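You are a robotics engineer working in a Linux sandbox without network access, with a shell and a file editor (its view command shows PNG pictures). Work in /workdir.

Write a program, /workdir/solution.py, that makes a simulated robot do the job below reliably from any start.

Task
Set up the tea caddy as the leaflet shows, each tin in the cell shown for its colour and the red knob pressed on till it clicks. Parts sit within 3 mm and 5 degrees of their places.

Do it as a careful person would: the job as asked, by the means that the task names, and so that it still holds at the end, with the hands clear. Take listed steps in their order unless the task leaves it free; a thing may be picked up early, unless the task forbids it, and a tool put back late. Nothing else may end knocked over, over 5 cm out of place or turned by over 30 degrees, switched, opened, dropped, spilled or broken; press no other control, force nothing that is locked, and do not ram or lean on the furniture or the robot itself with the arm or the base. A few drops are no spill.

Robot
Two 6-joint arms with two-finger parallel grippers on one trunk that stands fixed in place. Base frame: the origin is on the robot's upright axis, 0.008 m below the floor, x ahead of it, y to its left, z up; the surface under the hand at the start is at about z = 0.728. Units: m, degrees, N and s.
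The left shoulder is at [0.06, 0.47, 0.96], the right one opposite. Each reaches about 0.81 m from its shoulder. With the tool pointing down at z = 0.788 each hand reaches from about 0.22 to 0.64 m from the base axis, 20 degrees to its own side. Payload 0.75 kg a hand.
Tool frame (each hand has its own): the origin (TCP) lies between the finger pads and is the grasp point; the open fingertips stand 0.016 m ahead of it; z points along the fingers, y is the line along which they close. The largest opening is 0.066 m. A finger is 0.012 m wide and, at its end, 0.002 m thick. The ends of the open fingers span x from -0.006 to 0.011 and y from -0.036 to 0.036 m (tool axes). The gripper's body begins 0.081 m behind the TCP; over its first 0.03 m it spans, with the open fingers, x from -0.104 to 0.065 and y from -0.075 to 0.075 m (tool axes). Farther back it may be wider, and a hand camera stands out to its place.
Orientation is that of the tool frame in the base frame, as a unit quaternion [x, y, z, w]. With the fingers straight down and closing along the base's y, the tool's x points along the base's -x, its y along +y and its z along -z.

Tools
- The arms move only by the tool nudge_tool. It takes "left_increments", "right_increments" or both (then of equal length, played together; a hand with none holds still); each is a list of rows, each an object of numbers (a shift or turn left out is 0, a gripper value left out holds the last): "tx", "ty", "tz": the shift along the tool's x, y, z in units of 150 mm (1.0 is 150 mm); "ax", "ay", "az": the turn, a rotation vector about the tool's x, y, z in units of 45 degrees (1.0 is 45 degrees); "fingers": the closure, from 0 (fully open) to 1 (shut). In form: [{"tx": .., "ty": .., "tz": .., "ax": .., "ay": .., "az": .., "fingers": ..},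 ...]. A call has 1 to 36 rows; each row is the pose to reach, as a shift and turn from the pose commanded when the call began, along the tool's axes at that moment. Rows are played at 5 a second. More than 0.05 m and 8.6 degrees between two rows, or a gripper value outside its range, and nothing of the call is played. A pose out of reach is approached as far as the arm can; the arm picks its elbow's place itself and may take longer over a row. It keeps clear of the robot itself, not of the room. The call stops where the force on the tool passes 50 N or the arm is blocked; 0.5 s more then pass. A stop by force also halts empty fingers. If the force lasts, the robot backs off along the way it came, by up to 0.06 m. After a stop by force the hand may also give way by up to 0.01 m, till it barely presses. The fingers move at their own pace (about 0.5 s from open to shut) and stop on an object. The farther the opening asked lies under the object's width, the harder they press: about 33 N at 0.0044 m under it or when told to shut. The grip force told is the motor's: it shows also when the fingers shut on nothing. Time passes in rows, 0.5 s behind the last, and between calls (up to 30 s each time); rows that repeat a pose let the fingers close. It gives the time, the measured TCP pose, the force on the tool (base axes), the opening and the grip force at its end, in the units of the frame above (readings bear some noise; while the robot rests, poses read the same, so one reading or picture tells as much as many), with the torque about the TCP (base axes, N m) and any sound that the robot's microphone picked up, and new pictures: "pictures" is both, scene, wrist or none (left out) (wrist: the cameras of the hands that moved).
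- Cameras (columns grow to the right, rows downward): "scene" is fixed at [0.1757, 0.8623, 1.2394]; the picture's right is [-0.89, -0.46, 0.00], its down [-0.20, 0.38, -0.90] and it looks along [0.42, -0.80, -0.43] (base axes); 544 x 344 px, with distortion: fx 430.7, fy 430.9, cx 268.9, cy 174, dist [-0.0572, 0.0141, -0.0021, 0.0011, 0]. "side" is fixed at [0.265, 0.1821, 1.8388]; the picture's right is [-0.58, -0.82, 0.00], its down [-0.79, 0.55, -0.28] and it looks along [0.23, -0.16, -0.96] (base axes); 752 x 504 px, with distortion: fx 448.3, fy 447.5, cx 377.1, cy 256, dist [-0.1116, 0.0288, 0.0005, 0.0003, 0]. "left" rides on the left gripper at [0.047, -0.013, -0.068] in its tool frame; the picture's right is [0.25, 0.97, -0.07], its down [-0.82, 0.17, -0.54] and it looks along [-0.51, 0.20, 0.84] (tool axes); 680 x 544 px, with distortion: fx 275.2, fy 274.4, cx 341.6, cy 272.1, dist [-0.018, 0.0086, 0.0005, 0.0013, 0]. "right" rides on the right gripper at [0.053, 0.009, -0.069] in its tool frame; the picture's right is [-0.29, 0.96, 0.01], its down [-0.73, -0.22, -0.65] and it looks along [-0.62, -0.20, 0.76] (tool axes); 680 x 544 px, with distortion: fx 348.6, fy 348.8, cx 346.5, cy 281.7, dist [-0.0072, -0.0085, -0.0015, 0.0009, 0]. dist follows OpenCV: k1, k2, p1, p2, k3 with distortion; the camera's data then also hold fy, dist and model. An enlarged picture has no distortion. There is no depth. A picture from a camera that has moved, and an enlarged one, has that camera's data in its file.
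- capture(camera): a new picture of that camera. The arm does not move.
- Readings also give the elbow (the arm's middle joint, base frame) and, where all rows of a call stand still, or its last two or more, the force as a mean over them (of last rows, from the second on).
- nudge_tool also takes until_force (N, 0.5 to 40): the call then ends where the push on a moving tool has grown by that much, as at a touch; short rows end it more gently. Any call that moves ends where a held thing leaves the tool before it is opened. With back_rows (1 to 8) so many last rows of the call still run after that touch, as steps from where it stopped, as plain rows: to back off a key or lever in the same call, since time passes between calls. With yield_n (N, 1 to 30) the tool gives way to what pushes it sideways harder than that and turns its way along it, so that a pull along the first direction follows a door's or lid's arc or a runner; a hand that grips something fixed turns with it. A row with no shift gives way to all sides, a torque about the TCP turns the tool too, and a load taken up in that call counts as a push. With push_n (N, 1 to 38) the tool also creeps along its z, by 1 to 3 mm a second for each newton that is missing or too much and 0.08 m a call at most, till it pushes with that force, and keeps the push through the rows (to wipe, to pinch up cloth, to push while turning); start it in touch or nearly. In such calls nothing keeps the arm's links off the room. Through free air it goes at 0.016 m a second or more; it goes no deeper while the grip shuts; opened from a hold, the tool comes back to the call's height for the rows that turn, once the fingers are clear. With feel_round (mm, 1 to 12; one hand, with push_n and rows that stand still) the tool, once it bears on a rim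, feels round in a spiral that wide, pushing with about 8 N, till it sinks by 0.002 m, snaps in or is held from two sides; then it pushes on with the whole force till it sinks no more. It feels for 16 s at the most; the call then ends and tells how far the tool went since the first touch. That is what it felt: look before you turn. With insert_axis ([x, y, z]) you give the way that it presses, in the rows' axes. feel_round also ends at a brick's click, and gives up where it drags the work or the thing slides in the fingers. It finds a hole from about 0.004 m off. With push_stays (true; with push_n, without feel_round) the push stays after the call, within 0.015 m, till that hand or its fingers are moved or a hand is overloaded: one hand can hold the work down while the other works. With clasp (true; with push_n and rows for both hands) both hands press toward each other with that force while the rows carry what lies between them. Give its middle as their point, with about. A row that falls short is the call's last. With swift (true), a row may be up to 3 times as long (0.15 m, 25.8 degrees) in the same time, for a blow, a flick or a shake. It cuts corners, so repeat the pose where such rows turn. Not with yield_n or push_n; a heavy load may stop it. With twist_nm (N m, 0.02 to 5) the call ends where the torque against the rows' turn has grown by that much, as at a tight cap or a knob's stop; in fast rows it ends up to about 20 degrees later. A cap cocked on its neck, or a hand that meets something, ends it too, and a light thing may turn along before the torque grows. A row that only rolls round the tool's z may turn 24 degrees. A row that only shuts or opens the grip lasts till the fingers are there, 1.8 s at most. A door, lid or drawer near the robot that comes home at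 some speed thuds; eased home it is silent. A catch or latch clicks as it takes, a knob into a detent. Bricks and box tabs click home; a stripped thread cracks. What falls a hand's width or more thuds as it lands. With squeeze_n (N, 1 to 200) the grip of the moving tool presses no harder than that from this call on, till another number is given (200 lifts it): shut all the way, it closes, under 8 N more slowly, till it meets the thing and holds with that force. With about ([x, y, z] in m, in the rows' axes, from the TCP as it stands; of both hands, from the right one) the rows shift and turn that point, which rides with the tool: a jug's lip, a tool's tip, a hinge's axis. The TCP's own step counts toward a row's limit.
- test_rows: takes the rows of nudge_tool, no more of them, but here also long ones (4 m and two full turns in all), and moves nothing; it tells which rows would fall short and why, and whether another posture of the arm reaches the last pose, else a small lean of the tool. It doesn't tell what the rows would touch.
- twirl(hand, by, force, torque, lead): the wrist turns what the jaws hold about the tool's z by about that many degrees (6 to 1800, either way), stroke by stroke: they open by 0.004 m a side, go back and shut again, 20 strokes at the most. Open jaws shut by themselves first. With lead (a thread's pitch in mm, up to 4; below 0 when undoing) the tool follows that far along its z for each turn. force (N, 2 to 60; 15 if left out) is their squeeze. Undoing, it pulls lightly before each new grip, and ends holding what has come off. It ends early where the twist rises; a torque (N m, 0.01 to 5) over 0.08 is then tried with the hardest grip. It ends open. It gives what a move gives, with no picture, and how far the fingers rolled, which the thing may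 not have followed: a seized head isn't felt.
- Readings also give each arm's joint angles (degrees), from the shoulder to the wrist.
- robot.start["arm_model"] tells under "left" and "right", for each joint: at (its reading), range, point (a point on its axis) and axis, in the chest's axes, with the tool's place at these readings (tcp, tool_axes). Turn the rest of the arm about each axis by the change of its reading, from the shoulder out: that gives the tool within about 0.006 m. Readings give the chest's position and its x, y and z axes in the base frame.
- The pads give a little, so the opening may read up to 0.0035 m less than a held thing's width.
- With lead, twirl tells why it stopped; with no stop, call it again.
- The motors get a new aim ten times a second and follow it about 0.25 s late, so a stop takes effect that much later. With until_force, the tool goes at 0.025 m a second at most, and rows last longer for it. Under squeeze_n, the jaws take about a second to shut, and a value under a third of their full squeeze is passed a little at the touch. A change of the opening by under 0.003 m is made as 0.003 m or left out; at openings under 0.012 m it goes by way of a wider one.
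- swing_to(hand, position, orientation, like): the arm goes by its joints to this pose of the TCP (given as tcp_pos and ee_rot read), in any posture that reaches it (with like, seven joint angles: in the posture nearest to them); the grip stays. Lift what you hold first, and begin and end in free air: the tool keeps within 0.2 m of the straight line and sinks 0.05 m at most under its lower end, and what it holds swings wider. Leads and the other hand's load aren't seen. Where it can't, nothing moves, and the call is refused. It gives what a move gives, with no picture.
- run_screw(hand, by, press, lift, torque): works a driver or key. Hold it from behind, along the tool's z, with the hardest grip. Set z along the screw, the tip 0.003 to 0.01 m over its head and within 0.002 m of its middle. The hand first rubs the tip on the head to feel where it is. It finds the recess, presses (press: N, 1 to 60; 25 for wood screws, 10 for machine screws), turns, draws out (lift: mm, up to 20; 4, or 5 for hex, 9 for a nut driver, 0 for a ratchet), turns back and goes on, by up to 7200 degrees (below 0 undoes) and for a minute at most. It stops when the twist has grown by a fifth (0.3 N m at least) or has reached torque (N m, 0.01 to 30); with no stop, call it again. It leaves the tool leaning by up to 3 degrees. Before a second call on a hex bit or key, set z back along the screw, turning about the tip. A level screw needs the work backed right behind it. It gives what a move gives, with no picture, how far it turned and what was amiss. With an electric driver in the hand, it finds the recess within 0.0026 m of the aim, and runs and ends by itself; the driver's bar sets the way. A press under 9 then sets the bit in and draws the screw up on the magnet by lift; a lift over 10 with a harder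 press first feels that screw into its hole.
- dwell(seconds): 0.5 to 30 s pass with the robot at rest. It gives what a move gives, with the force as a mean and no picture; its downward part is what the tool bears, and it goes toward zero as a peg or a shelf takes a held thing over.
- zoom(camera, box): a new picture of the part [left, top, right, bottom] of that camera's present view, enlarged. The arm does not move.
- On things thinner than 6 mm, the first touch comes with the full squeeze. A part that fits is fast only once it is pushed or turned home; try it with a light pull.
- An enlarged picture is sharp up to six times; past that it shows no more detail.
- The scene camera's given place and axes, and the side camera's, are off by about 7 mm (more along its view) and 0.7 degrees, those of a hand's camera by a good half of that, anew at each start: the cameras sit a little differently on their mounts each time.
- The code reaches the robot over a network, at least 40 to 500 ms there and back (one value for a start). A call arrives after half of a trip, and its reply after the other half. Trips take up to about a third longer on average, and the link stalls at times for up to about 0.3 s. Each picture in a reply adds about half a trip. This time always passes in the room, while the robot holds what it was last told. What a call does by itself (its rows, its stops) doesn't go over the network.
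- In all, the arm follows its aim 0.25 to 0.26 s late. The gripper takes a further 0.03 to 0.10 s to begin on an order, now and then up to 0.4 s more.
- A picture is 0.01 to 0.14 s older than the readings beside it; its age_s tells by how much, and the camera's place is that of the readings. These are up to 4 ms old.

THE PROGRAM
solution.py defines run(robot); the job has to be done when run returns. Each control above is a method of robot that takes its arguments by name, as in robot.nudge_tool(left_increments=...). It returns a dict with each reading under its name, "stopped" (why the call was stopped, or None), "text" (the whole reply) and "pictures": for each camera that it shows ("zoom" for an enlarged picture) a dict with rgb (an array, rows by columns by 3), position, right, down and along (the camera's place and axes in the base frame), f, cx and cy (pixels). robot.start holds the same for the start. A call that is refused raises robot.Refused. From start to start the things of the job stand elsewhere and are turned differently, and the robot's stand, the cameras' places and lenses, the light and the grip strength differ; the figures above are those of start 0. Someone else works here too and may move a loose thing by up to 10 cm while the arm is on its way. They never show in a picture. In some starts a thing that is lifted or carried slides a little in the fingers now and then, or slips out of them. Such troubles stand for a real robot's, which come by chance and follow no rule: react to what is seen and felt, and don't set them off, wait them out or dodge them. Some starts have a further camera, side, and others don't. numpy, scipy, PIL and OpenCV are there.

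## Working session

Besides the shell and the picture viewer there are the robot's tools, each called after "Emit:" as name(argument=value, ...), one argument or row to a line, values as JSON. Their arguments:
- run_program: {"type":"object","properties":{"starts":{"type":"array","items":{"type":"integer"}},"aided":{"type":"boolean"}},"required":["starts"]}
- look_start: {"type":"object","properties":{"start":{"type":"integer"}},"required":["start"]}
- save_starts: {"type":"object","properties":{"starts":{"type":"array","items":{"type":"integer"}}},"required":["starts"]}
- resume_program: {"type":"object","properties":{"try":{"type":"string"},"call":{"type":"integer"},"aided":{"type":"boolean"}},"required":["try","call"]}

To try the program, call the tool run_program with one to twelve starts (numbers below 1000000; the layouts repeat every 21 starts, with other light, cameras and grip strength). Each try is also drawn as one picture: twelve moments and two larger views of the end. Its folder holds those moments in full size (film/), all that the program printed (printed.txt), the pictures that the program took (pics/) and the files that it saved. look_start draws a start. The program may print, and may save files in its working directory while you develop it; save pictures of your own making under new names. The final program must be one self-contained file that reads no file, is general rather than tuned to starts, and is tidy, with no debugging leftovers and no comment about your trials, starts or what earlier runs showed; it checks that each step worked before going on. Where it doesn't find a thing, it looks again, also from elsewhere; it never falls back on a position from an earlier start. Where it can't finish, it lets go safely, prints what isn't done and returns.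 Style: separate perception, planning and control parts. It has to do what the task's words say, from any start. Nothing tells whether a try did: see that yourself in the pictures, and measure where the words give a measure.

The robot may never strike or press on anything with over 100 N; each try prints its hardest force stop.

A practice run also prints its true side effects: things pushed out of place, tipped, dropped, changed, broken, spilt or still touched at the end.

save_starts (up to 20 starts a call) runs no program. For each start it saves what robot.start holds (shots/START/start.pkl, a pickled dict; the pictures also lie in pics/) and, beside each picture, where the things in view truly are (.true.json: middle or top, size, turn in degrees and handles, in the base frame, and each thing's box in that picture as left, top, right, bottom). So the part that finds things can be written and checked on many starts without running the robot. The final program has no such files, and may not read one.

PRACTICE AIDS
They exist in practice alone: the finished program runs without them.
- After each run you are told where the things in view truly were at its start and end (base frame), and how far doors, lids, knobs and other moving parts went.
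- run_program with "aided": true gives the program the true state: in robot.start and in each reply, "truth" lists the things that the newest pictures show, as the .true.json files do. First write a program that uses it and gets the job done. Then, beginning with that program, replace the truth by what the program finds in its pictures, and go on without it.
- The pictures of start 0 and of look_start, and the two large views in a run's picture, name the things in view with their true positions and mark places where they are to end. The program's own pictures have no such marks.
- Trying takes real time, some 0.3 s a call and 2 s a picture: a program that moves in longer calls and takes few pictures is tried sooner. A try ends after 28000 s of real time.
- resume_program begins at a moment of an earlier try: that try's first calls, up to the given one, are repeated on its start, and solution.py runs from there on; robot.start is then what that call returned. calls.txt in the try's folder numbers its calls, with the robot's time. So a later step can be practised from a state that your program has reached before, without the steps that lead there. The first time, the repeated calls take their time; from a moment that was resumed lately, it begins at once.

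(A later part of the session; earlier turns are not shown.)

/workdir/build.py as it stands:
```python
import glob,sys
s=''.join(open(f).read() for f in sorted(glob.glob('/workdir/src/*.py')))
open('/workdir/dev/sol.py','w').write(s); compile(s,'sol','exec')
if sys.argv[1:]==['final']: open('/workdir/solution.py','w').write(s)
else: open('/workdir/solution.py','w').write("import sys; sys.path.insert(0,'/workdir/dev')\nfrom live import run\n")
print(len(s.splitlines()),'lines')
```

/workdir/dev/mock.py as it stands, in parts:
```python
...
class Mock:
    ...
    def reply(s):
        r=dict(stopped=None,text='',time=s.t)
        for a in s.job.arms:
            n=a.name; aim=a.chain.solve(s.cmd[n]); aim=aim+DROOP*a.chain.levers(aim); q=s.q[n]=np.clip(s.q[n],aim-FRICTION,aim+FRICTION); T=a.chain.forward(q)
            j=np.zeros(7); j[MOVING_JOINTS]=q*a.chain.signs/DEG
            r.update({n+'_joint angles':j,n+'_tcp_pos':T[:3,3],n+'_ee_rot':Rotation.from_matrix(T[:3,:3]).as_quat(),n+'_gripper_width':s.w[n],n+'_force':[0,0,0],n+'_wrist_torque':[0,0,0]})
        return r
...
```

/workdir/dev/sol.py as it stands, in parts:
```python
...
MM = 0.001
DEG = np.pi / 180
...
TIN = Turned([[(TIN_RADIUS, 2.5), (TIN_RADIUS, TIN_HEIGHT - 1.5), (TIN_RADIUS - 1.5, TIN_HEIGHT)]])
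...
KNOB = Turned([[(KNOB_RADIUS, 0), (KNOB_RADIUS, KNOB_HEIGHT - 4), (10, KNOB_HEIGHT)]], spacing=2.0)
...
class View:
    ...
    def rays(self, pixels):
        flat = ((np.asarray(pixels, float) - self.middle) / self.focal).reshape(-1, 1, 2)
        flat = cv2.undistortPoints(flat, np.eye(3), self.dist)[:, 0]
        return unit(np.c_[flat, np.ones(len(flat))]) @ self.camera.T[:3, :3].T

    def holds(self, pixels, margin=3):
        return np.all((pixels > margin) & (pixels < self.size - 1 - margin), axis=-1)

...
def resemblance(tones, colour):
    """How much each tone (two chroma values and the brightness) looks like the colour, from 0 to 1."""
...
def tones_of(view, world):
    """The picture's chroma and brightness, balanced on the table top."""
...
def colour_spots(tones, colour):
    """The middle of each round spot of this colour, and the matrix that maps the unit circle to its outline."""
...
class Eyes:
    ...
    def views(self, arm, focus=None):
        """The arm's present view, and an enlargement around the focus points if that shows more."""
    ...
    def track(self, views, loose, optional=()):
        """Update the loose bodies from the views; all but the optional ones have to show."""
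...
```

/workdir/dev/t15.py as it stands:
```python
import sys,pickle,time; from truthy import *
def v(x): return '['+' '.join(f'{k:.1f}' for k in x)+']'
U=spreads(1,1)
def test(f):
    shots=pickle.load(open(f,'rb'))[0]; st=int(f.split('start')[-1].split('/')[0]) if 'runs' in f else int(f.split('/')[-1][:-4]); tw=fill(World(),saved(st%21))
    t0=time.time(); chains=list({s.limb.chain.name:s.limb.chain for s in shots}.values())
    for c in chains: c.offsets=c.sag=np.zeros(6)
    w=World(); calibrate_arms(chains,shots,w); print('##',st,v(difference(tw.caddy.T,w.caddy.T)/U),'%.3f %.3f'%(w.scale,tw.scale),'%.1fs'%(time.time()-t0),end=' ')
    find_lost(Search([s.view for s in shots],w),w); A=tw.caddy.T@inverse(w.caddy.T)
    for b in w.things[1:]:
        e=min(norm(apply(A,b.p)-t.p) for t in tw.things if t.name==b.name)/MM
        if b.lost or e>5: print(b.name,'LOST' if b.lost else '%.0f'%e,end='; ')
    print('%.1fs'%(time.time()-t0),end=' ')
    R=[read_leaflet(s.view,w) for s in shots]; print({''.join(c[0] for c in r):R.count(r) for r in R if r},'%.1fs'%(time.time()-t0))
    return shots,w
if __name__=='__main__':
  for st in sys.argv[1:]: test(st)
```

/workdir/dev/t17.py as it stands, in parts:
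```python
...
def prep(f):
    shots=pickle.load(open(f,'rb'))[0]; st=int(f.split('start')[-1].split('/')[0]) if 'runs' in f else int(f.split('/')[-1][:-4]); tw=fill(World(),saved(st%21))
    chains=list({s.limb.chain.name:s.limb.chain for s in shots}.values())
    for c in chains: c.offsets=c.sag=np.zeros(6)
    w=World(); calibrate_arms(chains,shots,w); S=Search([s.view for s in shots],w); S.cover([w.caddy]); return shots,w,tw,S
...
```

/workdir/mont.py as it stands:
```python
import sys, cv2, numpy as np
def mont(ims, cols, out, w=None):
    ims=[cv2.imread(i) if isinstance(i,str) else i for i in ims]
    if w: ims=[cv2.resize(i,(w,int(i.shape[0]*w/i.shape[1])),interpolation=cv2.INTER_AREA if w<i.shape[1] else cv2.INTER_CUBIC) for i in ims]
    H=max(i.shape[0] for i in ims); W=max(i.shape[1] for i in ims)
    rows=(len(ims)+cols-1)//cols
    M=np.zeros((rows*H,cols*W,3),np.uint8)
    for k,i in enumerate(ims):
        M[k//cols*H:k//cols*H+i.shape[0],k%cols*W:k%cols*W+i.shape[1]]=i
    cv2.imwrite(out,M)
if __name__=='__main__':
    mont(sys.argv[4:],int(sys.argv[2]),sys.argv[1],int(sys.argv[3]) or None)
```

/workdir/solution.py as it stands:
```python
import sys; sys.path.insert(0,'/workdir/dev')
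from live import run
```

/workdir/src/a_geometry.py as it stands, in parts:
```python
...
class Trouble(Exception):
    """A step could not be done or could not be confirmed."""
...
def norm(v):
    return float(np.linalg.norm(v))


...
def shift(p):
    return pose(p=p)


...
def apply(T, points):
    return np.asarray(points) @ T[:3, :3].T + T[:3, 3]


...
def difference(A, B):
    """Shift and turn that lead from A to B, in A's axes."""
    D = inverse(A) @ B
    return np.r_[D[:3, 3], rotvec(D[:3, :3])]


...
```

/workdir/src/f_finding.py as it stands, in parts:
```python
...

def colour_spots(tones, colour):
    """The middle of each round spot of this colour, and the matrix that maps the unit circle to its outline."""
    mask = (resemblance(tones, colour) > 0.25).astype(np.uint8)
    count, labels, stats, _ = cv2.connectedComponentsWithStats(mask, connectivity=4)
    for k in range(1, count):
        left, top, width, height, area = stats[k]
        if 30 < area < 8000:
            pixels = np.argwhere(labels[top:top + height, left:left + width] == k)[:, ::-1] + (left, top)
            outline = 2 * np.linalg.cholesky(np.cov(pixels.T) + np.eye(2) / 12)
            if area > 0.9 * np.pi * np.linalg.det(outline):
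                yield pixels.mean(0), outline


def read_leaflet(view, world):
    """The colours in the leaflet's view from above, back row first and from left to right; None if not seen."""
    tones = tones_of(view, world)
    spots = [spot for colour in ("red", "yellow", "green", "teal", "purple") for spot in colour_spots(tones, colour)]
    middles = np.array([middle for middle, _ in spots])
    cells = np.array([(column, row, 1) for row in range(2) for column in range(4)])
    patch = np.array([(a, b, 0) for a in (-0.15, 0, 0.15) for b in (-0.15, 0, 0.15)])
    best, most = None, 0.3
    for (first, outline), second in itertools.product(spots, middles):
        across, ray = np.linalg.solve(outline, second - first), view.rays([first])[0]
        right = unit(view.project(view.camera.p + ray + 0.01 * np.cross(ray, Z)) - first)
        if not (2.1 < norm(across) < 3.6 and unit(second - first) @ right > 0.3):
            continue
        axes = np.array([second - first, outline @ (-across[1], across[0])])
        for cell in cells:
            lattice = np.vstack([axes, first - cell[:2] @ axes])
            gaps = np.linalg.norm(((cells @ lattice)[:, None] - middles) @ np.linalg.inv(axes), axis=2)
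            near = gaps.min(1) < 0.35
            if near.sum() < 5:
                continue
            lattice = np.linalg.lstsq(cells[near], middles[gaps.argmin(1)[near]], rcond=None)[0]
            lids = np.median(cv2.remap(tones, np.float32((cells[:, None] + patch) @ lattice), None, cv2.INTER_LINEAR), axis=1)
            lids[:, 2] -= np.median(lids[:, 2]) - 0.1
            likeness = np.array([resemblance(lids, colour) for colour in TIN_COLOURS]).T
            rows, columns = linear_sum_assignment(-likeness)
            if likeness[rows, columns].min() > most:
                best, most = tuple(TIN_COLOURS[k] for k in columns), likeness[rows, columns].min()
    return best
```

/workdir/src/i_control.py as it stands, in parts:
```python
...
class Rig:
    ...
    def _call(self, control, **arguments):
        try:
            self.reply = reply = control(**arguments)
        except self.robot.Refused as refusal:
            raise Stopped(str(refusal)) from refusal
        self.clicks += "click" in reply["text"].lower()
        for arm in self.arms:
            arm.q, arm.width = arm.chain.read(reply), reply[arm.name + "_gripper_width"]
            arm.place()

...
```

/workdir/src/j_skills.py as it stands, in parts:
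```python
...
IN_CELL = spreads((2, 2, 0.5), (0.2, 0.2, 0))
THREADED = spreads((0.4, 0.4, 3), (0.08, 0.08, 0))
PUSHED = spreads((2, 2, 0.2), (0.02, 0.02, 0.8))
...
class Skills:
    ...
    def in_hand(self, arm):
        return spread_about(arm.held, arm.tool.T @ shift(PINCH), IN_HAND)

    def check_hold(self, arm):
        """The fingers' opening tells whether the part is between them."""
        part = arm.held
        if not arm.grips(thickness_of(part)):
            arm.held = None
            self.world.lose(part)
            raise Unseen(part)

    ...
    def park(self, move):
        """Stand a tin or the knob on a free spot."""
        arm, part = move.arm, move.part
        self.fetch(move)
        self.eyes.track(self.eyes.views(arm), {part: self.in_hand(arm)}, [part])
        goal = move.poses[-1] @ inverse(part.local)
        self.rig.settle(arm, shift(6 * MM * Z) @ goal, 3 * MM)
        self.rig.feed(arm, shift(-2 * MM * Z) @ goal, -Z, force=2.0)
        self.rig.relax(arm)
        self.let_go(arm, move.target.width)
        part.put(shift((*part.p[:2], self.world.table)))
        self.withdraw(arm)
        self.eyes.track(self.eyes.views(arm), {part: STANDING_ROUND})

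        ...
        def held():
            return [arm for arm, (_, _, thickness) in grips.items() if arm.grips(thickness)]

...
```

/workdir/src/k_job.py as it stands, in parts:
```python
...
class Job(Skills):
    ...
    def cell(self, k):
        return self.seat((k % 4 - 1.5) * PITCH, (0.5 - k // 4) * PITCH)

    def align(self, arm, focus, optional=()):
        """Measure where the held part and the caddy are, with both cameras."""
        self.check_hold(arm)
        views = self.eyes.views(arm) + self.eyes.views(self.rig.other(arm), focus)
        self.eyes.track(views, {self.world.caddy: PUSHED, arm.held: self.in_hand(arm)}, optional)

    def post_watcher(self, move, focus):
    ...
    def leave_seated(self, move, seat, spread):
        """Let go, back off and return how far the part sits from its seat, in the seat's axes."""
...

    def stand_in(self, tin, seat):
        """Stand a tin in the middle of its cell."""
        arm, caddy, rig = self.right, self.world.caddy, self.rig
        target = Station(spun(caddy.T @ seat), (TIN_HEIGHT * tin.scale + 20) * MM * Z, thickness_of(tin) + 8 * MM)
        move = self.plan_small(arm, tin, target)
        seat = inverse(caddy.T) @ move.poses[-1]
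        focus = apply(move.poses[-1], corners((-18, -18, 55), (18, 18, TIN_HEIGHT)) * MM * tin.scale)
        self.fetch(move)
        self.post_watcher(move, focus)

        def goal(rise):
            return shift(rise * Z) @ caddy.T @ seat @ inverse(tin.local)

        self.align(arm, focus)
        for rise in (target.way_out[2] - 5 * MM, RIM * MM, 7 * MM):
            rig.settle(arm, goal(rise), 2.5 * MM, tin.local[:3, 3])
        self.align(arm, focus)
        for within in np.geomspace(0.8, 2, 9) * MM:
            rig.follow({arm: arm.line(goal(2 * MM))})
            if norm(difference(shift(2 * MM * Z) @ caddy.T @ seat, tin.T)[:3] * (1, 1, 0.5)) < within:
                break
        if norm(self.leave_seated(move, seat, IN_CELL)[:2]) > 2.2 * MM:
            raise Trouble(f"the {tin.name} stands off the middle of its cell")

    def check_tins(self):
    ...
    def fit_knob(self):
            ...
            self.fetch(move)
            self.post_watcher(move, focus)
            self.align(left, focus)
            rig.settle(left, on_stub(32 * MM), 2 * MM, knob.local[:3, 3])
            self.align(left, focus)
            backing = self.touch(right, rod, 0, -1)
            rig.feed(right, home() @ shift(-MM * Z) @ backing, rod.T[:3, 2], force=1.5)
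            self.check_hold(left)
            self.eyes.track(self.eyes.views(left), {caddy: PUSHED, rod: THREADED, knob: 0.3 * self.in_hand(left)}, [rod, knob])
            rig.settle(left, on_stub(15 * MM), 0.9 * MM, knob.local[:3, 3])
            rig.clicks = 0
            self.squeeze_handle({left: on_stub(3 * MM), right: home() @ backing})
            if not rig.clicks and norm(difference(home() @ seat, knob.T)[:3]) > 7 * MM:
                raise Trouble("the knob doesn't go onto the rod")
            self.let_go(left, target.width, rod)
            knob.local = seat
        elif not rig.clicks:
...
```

```bash
cd /workdir; cp -r src bak/4
cd runs; grep -h '!!' 026_*/log.txt | cut -d' ' -f4- | sort | uniq -c | sort -rn | cut -c1-260 | head; grep -A16 -m1 SQUEEZE 026_start11/log.txt | cut -c1-100;  grep -B9 -m2 'SEATED orange' 026_start17/log.txt | cut -c1-230
```

```text
      2 ['heard: snap']
803 1189s SQUEEZE_HANDLE
804 1191s    . ease l 5 [276.1 211.3 859.3] over [0.9 -2.8 2.3] w 28.6 F [-1.1 0.9 -1.0]
804 1191s    . ease r 5 [284.2 -170.3 857.7] over [-0.7 1.2 1.6] w 7.5 F [-0.2 -0.5 2.0]
805 1192s    . ease l 2 [274.5 208.5 859.8] over [-0.2 -3.5 2.8] w 28.6 F [-0.5 1.9 -1.1]
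805 1192s    . ease r 2 [283.7 -169.7 857.9] over [-3.6 4.2 1.9] w 7.5 F [-0.8 -3.8 0.6]
806 1193s    . ease l 2 [274.0 207.6 859.6] over [-1.1 -5.1 4.0] w 28.6 F [-0.6 5.3 -1.7]
806 1193s    . ease r 2 [283.4 -168.7 857.8] over [-5.6 5.9 2.4] w 7.5 F [-1.2 -7.8 0.8]
807 1194s    . ease l 2 [274.2 207.4 859.6] over [-4.2 -8.5 5.3] w 28.6 F [-0.6 9.7 -2.8]
807 1194s    . ease r 2 [283.6 -168.8 857.7] over [-9.8 9.8 3.1] w 7.3 F [0.4 -11.8 0.6]
808 1195s    . ease l 2 [274.2 207.2 860.0] over [-7.7 -11.8 6.0] w 28.6 F [-0.5 14.5 -0.5]
808 1195s    . ease r 2 [283.6 -168.9 857.7] over [-14.0 13.4 3.6] w 7.3 F [-1.1 -17.1 0.5]
809 1196s !! ['heard: snap']
809 1196s    . ease l 2 [274.2 206.7 860.2] over [-11.3 -14.6 7.0] w 28.6 F [0.7 20.2 -2.9]
809 1196s    . ease r 2 [283.0 -168.3 857.7] over [-17.8 16.4 4.2] w 7.5 F [-1.2 -21.5 -0.9]
810 1197s    . ease l 2 [274.2 206.6 860.2] over [-15.0 -17.8 8.1] w 28.6 F [-0.1 25.6 -0.8]
810 1197s    . ease r 2 [283.0 -168.4 857.6] over [-22.4 20.0 4.8] w 7.5 F [-0.7 -28.0 -0.6]
811 1199s    . ease l 2 [274.1 206.5 860.2] over [-18.6 -21.0 9.3] w 28.6 F [-1.5 28.8 -2.3]
309 499s    . stand_in r 2 [308.2 128.0 817.7] over [3.0 0.8 -3.5] w 45.9 F [-3.0 -7.0 -1.1]
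310 500s    . stand_in r 2 [308.1 128.3 815.9] over [3.0 0.3 -3.4] w 45.9 F [-2.4 -8.0 -0.5]
311 501s    . stand_in r 2 [308.2 128.1 815.1] over [3.7 -0.1 -2.6] w 46.2 F [-2.9 -6.0 -0.3]
312 502s    . stand_in r 2 [308.9 128.8 815.4] over [3.0 -1.0 -3.1] w 46.2 F [-0.5 -2.5 -0.9]
313 504s    . stand_in r 2 [308.8 127.6 815.2] over [2.4 -1.5 6.0] w 46.2 F [2.2 8.2 -1.2]
313 504s LET_GO right caddy
314 505s    . grip r 2 [308.1 126.1 814.4] over [2.9 0.0 6.9] w 55.2 F [1.7 2.4 -1.2]
316 508s    . move_by r 7 [308.3 126.6 858.8] over [3.3 2.2 14.5] w 55.2 F [-0.2 0.6 -1.0]
319 508s   fit leave_seated | caddy 394 0.83 [0.1 -0.1 -0.0 -0.0 -0.0 -0.0] | orange tin 124 0.78 [3.2 0.4 0.1 0.1 -0.2 0.0] | hand  [-0.1 -0.1 0.2 -0.0 0.0 0.0] | hand  [0.6 -0.1 -0.8 -0.0 -0.0 -0.0]
319 508s SEATED orange tin [3.2 0.4 0.1 0.1 -0.2 0.0]
--
340 540s   fit align | caddy 420 0.80 [-0.1 -0.1 -0.0 -0.0 -0.0 -0.0] | orange tin 114 0.77 [-1.0 -0.1 0.0 -0.1 0.7 0.0] | hand  [0.0 -0.0 0.1 -0.0 0.0 -0.0] | hand  [0.2 0.0 -0.2 -0.0 0.1 -0.0]
341 543s    . stand_in r 2 [307.9 129.1 814.3] over [3.8 0.3 -2.5] w 45.9 F [-2.6 -7.1 -0.6]
342 544s    . stand_in r 2 [308.2 129.3 814.3] over [3.5 -0.1 -2.9] w 45.9 F [-2.5 -6.3 0.0]
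343 546s    . stand_in r 2 [308.2 126.8 813.4] over [3.7 1.1 12.5] w 45.9 F [1.9 6.8 -2.7]
344 547s    . stand_in r 2 [308.4 126.7 813.3] over [-0.4 2.9 12.7] w 45.9 F [2.0 6.7 -2.1]
344 547s LET_GO right caddy
345 548s    . grip r 2 [309.1 126.6 814.8] over [-1.1 3.1 11.2] w 54.9 F [2.4 5.5 -1.1]
347 552s    . move_by r 7 [309.9 129.0 864.6] over [-1.5 3.0 14.0] w 54.9 F [0.6 1.4 -2.3]
350 552s   fit leave_seated | caddy 386 0.82 [0.2 0.1 -0.0 0.0 -0.0 -0.0] | orange tin 114 0.74 [4.4 1.1 0.2 0.1 -0.2 -0.0] | hand  [-0.2 -0.0 0.2 -0.0 -0.0 0.0] | hand  [0.6 -0.2 -0.9 0.0 -0.1 -0.0]
350 552s SEATED orange tin [4.4 1.1 0.2 0.1 -0.2 -0.0]
```

```bash
cd /workdir/runs; for s in 7 11 17; do grep -h 'SEATED' 026_start$s/log.txt | sed -E 's/.*SEATED (....)[^[]*\[([^ ]+ [^ ]+ [^ ]+).*/\1 \2/' | paste -sd';'; done; awk '$1>=332 && $1<=340' 026_start17/log.txt | cut -c1-200;  awk '$1>=366 && $1<=384' 026_start17/log.txt | cut -c1-130; cd ..; python3 mont.py v/a.jpg 1 1500 runs/026_start17/fit_0340.jpg runs/026_start17/fit_0350.jpg
```

```text
shor 0.3 0.3 -1.0;shor 0.3 -0.4 -1.3;shor 0.4 -0.5 -1.3;long 0.0 0.1 0.2;card -1.1 0.2 -1.1;oran -0.6 0.1 0.0;purp -1.3 -0.1 0.1;whit 1.5 0.2 0.2;blac 1.1 -1.1 0.5;red  -1.2 0.9 -0.0;gree -1.1 -0.6 -0.0;yell 1.5 -0.5 0.3;teal 0.2 -0.0 0.6;rod  -0.4 -0.5 0.1
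shor 0.0 0.4 -0.7;shor 0.1 -0.3 -2.1;shor 0.5 -0.1 -0.8;long -0.0 0.2 -0.4;card -0.6 0.4 -0.9;oran 2.2 1.4 -0.0;oran 3.6 1.1 0.0;oran 1.0 0.2 -0.1;purp 0.2 -0.5 -0.4;whit 1.2 -0.7 0.4;blac -1.6 -0.8 -0.1;red  -0.7 -0.8 0.2;gree 1.9 0.2 0.1;yell -0.4 1.1 -0.0;teal 1.4 -0.1 0.8;rod  -0.3 0.0 -0.4
shor -0.2 0.3 -0.5;shor 0.5 -0.2 -0.7;shor -0.1 -0.0 -2.4;long 0.2 0.3 -0.6;card 0.0 0.6 -1.1;oran 3.2 0.4 0.1;oran 4.4 1.1 0.2;oran 3.0 -0.1 0.1;oran 3.3 0.9 0.1;oran 2.8 -0.2 0.1;oran 3.6 1.0 0.1
333 530s   fit align | caddy 294 0.79 [-0.3 0.2 -0.0 -0.0 -0.0 0.1] | orange tin 73 0.71 [-2.7 -0.6 -0.1 -0.5 2.1 0.1] | hand  [-0.3 -0.6 0.5 -0.6 0.0 -0.0] | hand  [0.4 -0.2 0.5 0.1 0.1 -0.0]
334 533s    . settle r 2 [308.7 125.8 909.1] over [2.4 2.5 -3.0] w 45.9 F [-2.6 -6.9 -2.1]
334 533s   settle 1 [0.4 -1.9 -0.7] [-0.2 -0.0 0.1]
335 536s    . settle r 9 [308.1 126.4 863.0] over [2.1 -1.9 -8.5] w 45.9 F [0.5 0.9 -0.7]
336 537s    . settle r 2 [308.3 126.9 864.3] over [2.9 0.1 13.0] w 45.9 F [3.2 7.0 -1.9]
336 537s   settle 2 [-0.1 -1.0 -2.1] [-0.1 -0.2 -0.0]
337 540s    . settle r 9 [308.6 126.6 818.1] over [1.6 -2.2 -8.7] w 45.9 F [0.1 0.4 -0.1]
337 540s   settle 1 [0.3 -1.1 -0.4] [-0.2 -0.1 0.1]
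340 540s   fit align | caddy 420 0.80 [-0.1 -0.1 -0.0 -0.0 -0.0 -0.0] | orange tin 114 0.77 [-1.0 -0.1 0.0 -0.1 0.7 0.0] | hand  [0.0 -0.0 0.1 -0.0 0.0 -0.0] | hand  [0.2 0.0 -0.2 -0.0 0.1 -0.0]
367 578s   fit align | caddy 297 0.79 [-0.1 -0.1 -0.0 -0.0 -0.0 0.0] | orange tin 76 0.74 [-2.8 -0.6 -1.7 -0.5 2.1 0.1] | hand  [-
368 581s    . settle r 2 [309.8 127.4 910.0] over [2.5 1.9 -2.1] w 45.9 F [-2.5 -7.9 -2.2]
369 582s    . settle r 2 [310.0 128.6 910.7] over [2.5 1.8 -1.7] w 45.9 F [-2.7 -7.9 -1.7]
369 582s   settle 2 [0.5 -0.3 -2.1] [-0.1 -0.1 0.1]
370 584s    . settle r 8 [310.9 129.5 868.9] over [1.0 -2.5 -8.6] w 45.9 F [0.8 0.2 0.7]
370 584s   settle 1 [1.6 0.2 -0.5] [-0.3 -0.2 -0.2]
371 587s    . settle r 9 [310.4 128.6 822.6] over [1.0 -2.7 -8.3] w 45.9 F [0.2 0.5 -0.6]
371 587s   settle 1 [1.0 -0.3 1.2] [-0.2 -0.0 -0.1]
374 587s   fit align | caddy 414 0.83 [-0.1 0.1 -0.0 -0.0 -0.0 0.0] | orange tin 118 0.83 [-1.1 -0.3 0.0 -0.2 0.8 0.0] | hand  [-0
375 590s    . stand_in r 3 [309.9 129.8 819.6] over [1.7 1.5 -2.6] w 45.9 F [-2.4 -6.5 -1.3]
376 592s    . stand_in r 2 [308.5 128.6 816.6] over [1.1 -2.6 -9.0] w 45.9 F [1.8 0.4 1.5]
377 593s    . stand_in r 2 [310.2 130.2 817.4] over [1.8 0.2 -3.0] w 45.9 F [0.2 1.0 -2.4]
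378 594s    . stand_in r 2 [309.7 129.5 816.8] over [1.5 0.9 -2.6] w 45.9 F [-3.7 -6.9 -0.7]
378 594s LET_GO right caddy
379 595s    . grip r 2 [309.0 130.8 817.2] over [2.1 -0.3 -3.0] w 54.9 F [-1.8 -1.7 0.6]
381 599s    . move_by r 7 [309.9 132.1 866.6] over [1.9 2.9 14.4] w 54.9 F [0.0 0.9 -1.5]
384 599s   fit leave_seated | caddy 396 0.85 [0.2 -0.1 -0.0 0.0 0.0 -0.0] | orange tin 114 0.74 [3.0 -0.1 0.1 0.1 -0.2 0.0] | hand
384 599s SEATED orange tin [3.0 -0.1 0.1 0.1 -0.2 0.0]
384 599s PRINT 384 Trouble: the orange tin stands off the middle of its cell. stand_in
384 599s RECOVER
```

View /workdir/v/a.jpg

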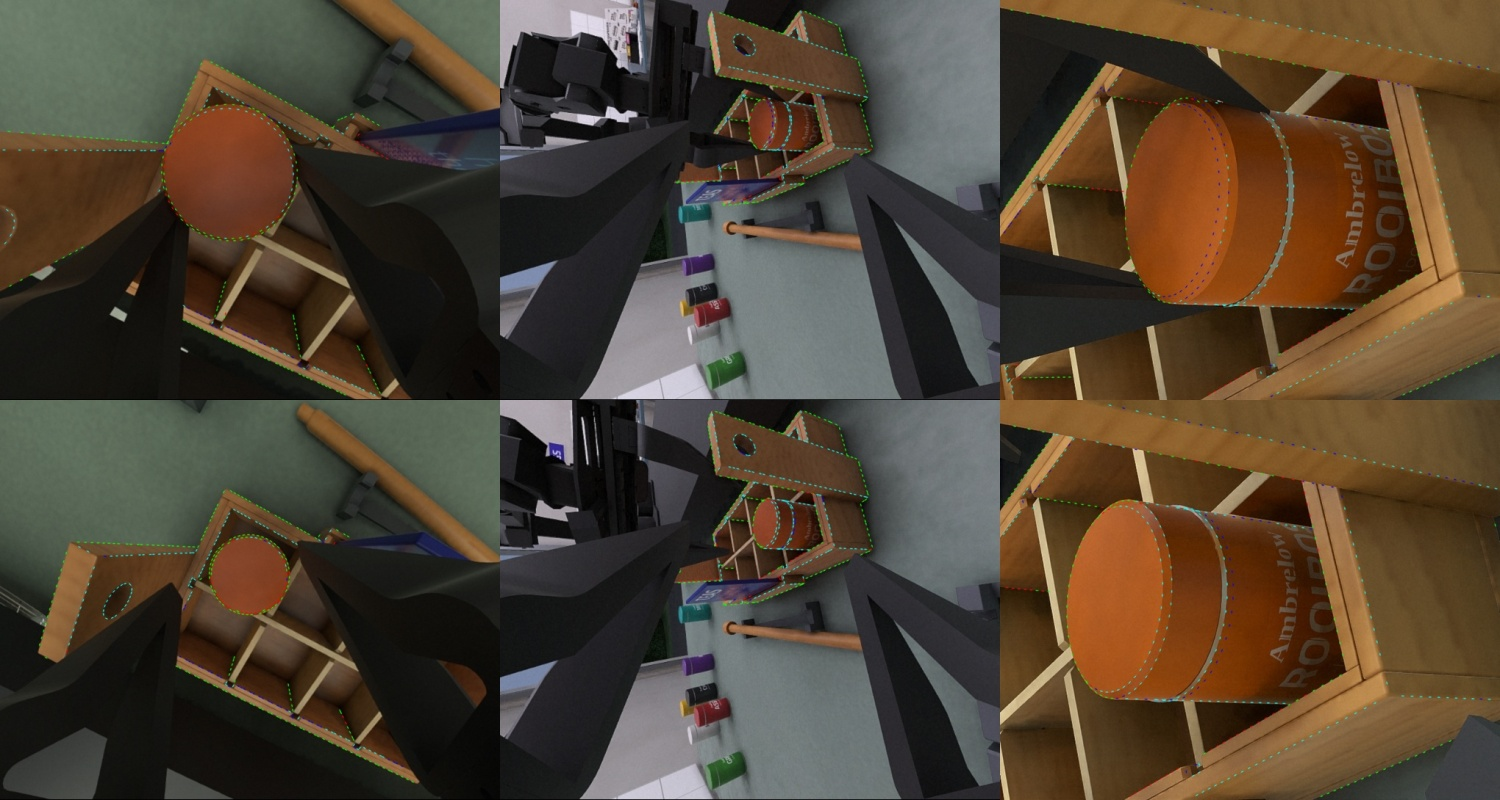

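```bash
cd /workdir; for s in 7 11; do grep -h 'fit align.*tin' runs/026_start$s/log.txt | sed -E 's/.*\| (...)[a-z]* tin [^[]*\[([^ ]+ [^ ]+) [^ ]+ ([^ ]+ [^ ]+).*/\1 \2 r \3/' | paste -sd';'; done; grep -n CHECKPOINT runs/026_start17/log.txt | tail -2; python3 - <<'E'
import cv2
from mont import mont
a=cv2.imread('runs/026_start17/fit_0333.jpg'); print(a.shape); mont([a[100:380,150:480],a[60:280,680+160:680+420]],2,'v/a.jpg',700)
E
```

```text
ora 0.6 0.2 r 0.2 1.4;ora 1.0 -0.3 r -0.4 -0.8;pur -1.0 -1.0 r -0.8 1.0;pur 2.1 1.1 r 0.9 -1.6;whi 0.5 0.0 r 0.0 -0.2;whi -0.4 -0.4 r -0.3 0.4;bla -2.5 0.6 r 0.4 1.5;bla 2.2 -0.0 r 0.1 -1.2;red -2.4 1.5 r 1.2 1.7;red 3.0 -1.3 r -0.9 -2.2;gre -0.3 0.2 r 0.1 0.3;gre 2.0 0.6 r 0.5 -1.4;yel -1.7 0.6 r 0.6 1.5;yel 0.3 -0.7 r -0.3 -0.2;tea -0.5 -0.4 r -0.4 0.4;tea 0.7 0.3 r 0.3 -0.5
ora -3.2 -0.7 r -0.5 2.0;ora -1.0 -0.4 r -0.3 0.7;ora -2.3 -0.5 r -0.4 1.7;ora -1.5 -0.1 r -0.1 1.0;ora -0.5 -0.3 r -0.2 0.1;ora 0.7 0.4 r 0.3 -0.1;pur -5.6 -0.6 r -0.2 1.2;pur -1.0 0.5 r 0.3 0.0;whi -0.1 0.2 r 0.1 0.3;whi -0.1 -0.1 r -0.1 0.1;bla -5.3 2.2 r 1.5 3.3;bla 2.8 -1.9 r -1.3 -1.8;red -0.9 0.5 r 0.4 0.2;red 0.1 0.1 r 0.1 0.1;gre 1.8 0.4 r 0.3 -0.2;gre 0.3 -0.3 r -0.2 -0.1;yel 2.7 -1.6 r -1.1 -1.7;yel -0.8 -0.7 r -0.5 0.5;tea -0.8 -0.1 r -0.1 0.6;tea 0.0 0.5 r 0.4 -0.1
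312:285 446s CHECKPOINT 6
313:286 448s CHECKPOINT 7
(545, 2040, 3)
```

View /workdir/v/a.jpg

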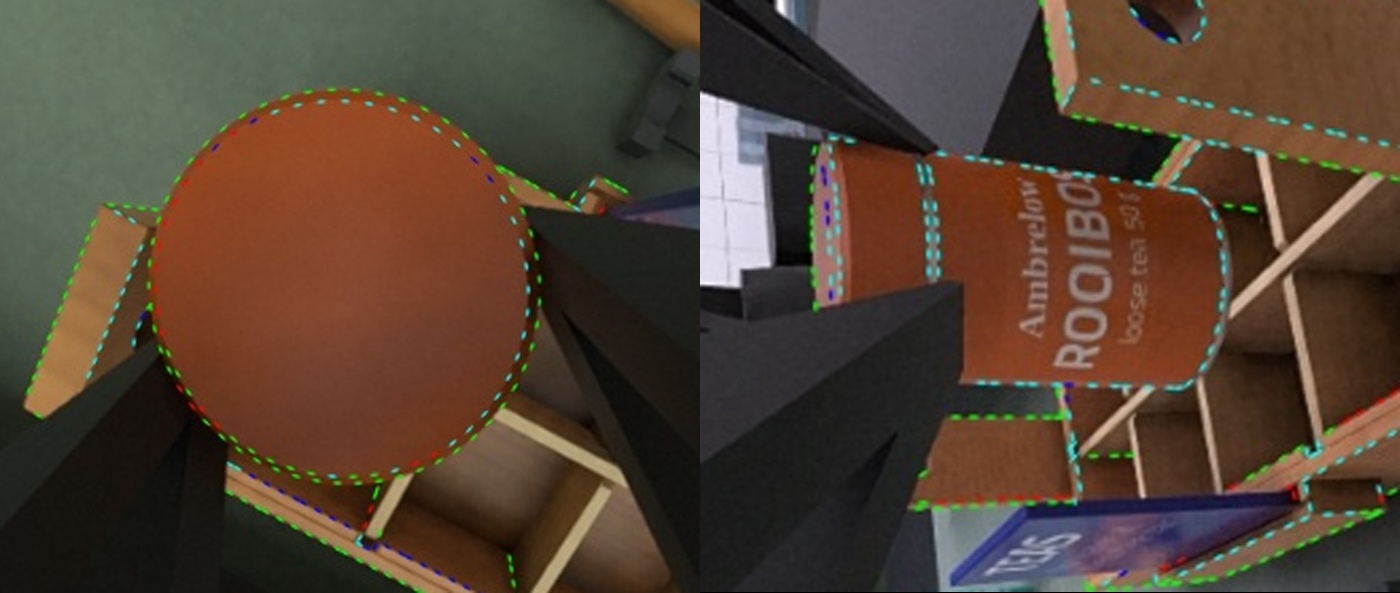

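```bash
cd /workdir && python3 - <<'E'
from dev.ed import *
sub('src/i_control.py','''self.clicks += "click" in reply["text"].lower()''','''self.clicks += any(sound in reply["text"] for sound in ("snap", "click"))''')
f='src/k_job.py'
sub(f,'''        self.eyes.track(views, {self.world.caddy: PUSHED, arm.held: self.in_hand(arm)}, optional)
''','''        self.track_held(arm, views, {self.world.caddy: PUSHED}, optional)
''')
sub(f,'''self.eyes.track(self.eyes.views(left), {caddy: PUSHED, rod: THREADED, knob: 0.3 * self.in_hand(left)}, [rod, knob])''','self.track_held(left, self.eyes.views(left), {caddy: PUSHED, rod: THREADED}, [rod, knob], 0.3)')
sub('src/j_skills.py','self.eyes.track(self.eyes.views(arm), {part: self.in_hand(arm)}, [part])','self.track_held(arm, self.eyes.views(arm), {}, [part])')
sub('src/j_skills.py','    def check_hold','''    def track_held(self, arm, views, others, optional=(), looseness=1.0):
        """Pictures tell the tilt of a tin or the knob only roughly, so only a clear swivel counts."""
        part, before = arm.held, arm.held.local
        self.eyes.track(views, {**others, part: looseness * self.in_hand(arm)}, optional)
        if part.shape in (TIN, KNOB) and norm(difference(before, part.local)[3:]) < 4.5 * DEG:
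            top = part.shape.vertices[:, 2].max() * part.scale * Z
            part.local = shift(apply(part.local, top) - apply(before, top)) @ before

    def check_hold''')
sub(f,'''    def stand_in(self, tin, seat):
        """Stand a tin in the middle of its cell."""
''','''    def stand_in(self, tin, seat):
        """Stand a tin in its cell, and take it up again while it stands too far from the middle."""
        if all(self.lower_tin(tin, seat) > within * MM for within in (2.0, 2.1, 2.3, 2.6)):
            raise Trouble(f"the {tin.name} stands off the middle of its cell")

    def lower_tin(self, tin, seat):
''')
sub(f,'''        if norm(self.leave_seated(move, seat, IN_CELL)[:2]) > 2.2 * MM:
            raise Trouble(f"the {tin.name} stands off the middle of its cell")
''','''        return norm(self.leave_seated(move, seat, IN_CELL)[:2])
''')
E
python3 build.py; cd dev; cat > t18.py <<'E'
from t17 import *
ims=[]
for f in sys.argv[1:]:
    shots,w,tw,S=prep(f); L=[]
    for s in shots:
        t=tones_of(s.view,w); sp=[(c,m) for c in ("red","yellow","green","teal","purple") for m,_ in colour_spots(t,c)]
        for c,m in sp:
            if (s.view.camera.p+.5*s.view.rays([m])[0])[1]>0 and s.view.holds(m,20): L.append((sum(norm(m-k)<45 for _,k in sp),s,m,sp,t))
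    seen=[]
    for n,s,m,sp,t in sorted(L,key=lambda x:-x[0]):
        if s in seen or len(seen)==3: continue
        seen.append(s); im=s.view.rgb[...,::-1].copy()
        r=np.uint8(np.max([resemblance(t,c) for c in ("red","yellow","green","teal","purple")],0)*255); r=np.dstack([r]*3)
        for c,k in sp: cv2.circle(r,tuple(k.astype(int)),1,(0,0,255),-1)
        ims+=[cv2.getRectSubPix(i,(120,120),tuple(m)) for i in(im,r)]
mont(ims,6,'/workdir/v/a.jpg',240)
E
python3 t18.py ../runs/026_start{13,4,1}/shots.pkl
```

```text
2397 lines
```

View /workdir/v/a.jpg

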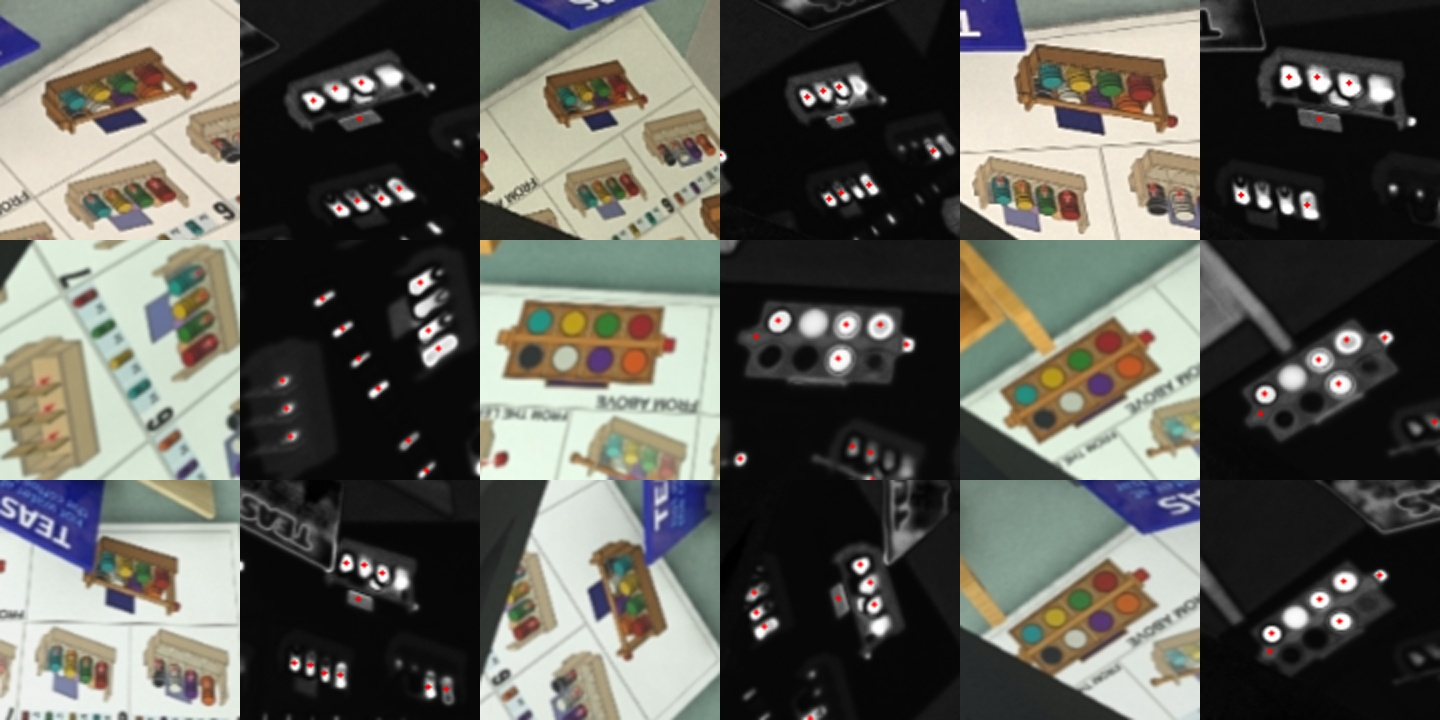

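```bash
cd /workdir && python3 - <<'E'
from dev.ed import *
f='src/f_finding.py'
sub(f,'def colour_spots(tones, colour):\n    """The middle of each round spot of this colour,','def round_spots(mask):\n    """The middle of each round spot in the mask,')
sub(f,'    mask = (resemblance(tones, colour) > 0.25).astype(np.uint8)\n','')
sub(f,'WithStats(mask, conn','WithStats(mask.astype(np.uint8), conn')
sub(f,'''    spots = [spot for colour in ("red", "yellow", "green", "teal", "purple") for spot in colour_spots(tones, colour)]
''','''    wood = np.maximum(resemblance(tones, "oak"), 0.25)
    spots = [spot for colour in ("red", "yellow", "green", "teal", "purple", "black")
             for spot in round_spots(resemblance(tones, colour) > wood)]
''')
sub(f,'if near.sum() < 5:','if near.sum() < 4 or np.linalg.matrix_rank(cells[near]) < 3:')
E
python3 build.py; cd dev; (python3 t15.py ../surveys/*.pkl >/tmp/a & python3 t15.py ../runs/026*/shots.pkl >/tmp/b; wait; cat /tmp/a /tmp/b)
```

```text
2398 lines
## 0 [-0.8 0.3 -0.8 0.0 0.0 0.2] 1.062 1.061 3.8s rod's rest 5; 10.4s {'opwbrgyt': 7} 12.3s
## 11 [-11.6 -0.3 0.1 0.0 0.0 1.0] 1.055 1.055 3.7s 10.0s {'opwbrgyt': 8} 11.8s
## 13 [0.9 -5.9 -0.1 0.0 0.0 0.0] 1.002 1.003 3.8s 10.5s {'opwbrgyt': 3} 12.3s
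## 5 [2.2 3.5 -0.3 0.0 0.0 0.7] 1.003 1.000 3.7s rack 5; short divider 8; long divider 6; rod's rest 6; 10.1s {'opwbrgyt': 6} 11.8s
## 7 [-1.8 2.1 1.2 0.0 0.0 -0.4] 0.926 0.927 3.7s teal tin 5; 9.8s {'opwbrgyt': 9} 11.6s
## 8 [0.7 -1.9 -2.8 0.0 0.0 -0.2] 1.024 1.021 3.7s 9.9s {'opwbrgyt': 6} 11.7s
## 1 [-5.4 1.4 1.8 0.0 0.0 -0.1] 1.059 1.061 3.9s teal tin 5; 10.7s {'opwbrgyt': 7} 12.5s
## 11 [-12.5 -0.7 -1.0 0.0 0.0 1.1] 1.053 1.055 3.6s 9.8s {'opwbrgyt': 7} 11.6s
## 13 [1.1 -5.6 0.2 0.0 0.0 -0.1] 1.003 1.003 3.9s 10.7s {'opwbrgyt': 3} 12.5s
## 17 [1.0 -2.9 1.2 0.0 0.0 0.1] 0.981 0.982 3.6s rod 30; rod's rest 7; 10.1s {'opwbrgyt': 4} 11.9s
## 4 [-5.7 -2.1 -1.0 0.0 0.0 0.2] 1.048 1.046 3.8s 10.4s {'opwbrgyt': 6} 12.3s
## 7 [-1.7 1.7 0.9 0.0 0.0 -0.4] 0.926 0.927 3.8s teal tin 5; 10.0s {'opwbrgyt': 9} 11.9s
```

```bash
cd /workdir && python3 build.py && cat solution.py && cp -r src bak/5
df -h /workdir | tail -1; du -sh runs
```

```text
2398 lines
import sys; sys.path.insert(0,'/workdir/dev')
from live import run
/dev/vda        252G  3.8G   78G   5% /
2.0G	runs
```

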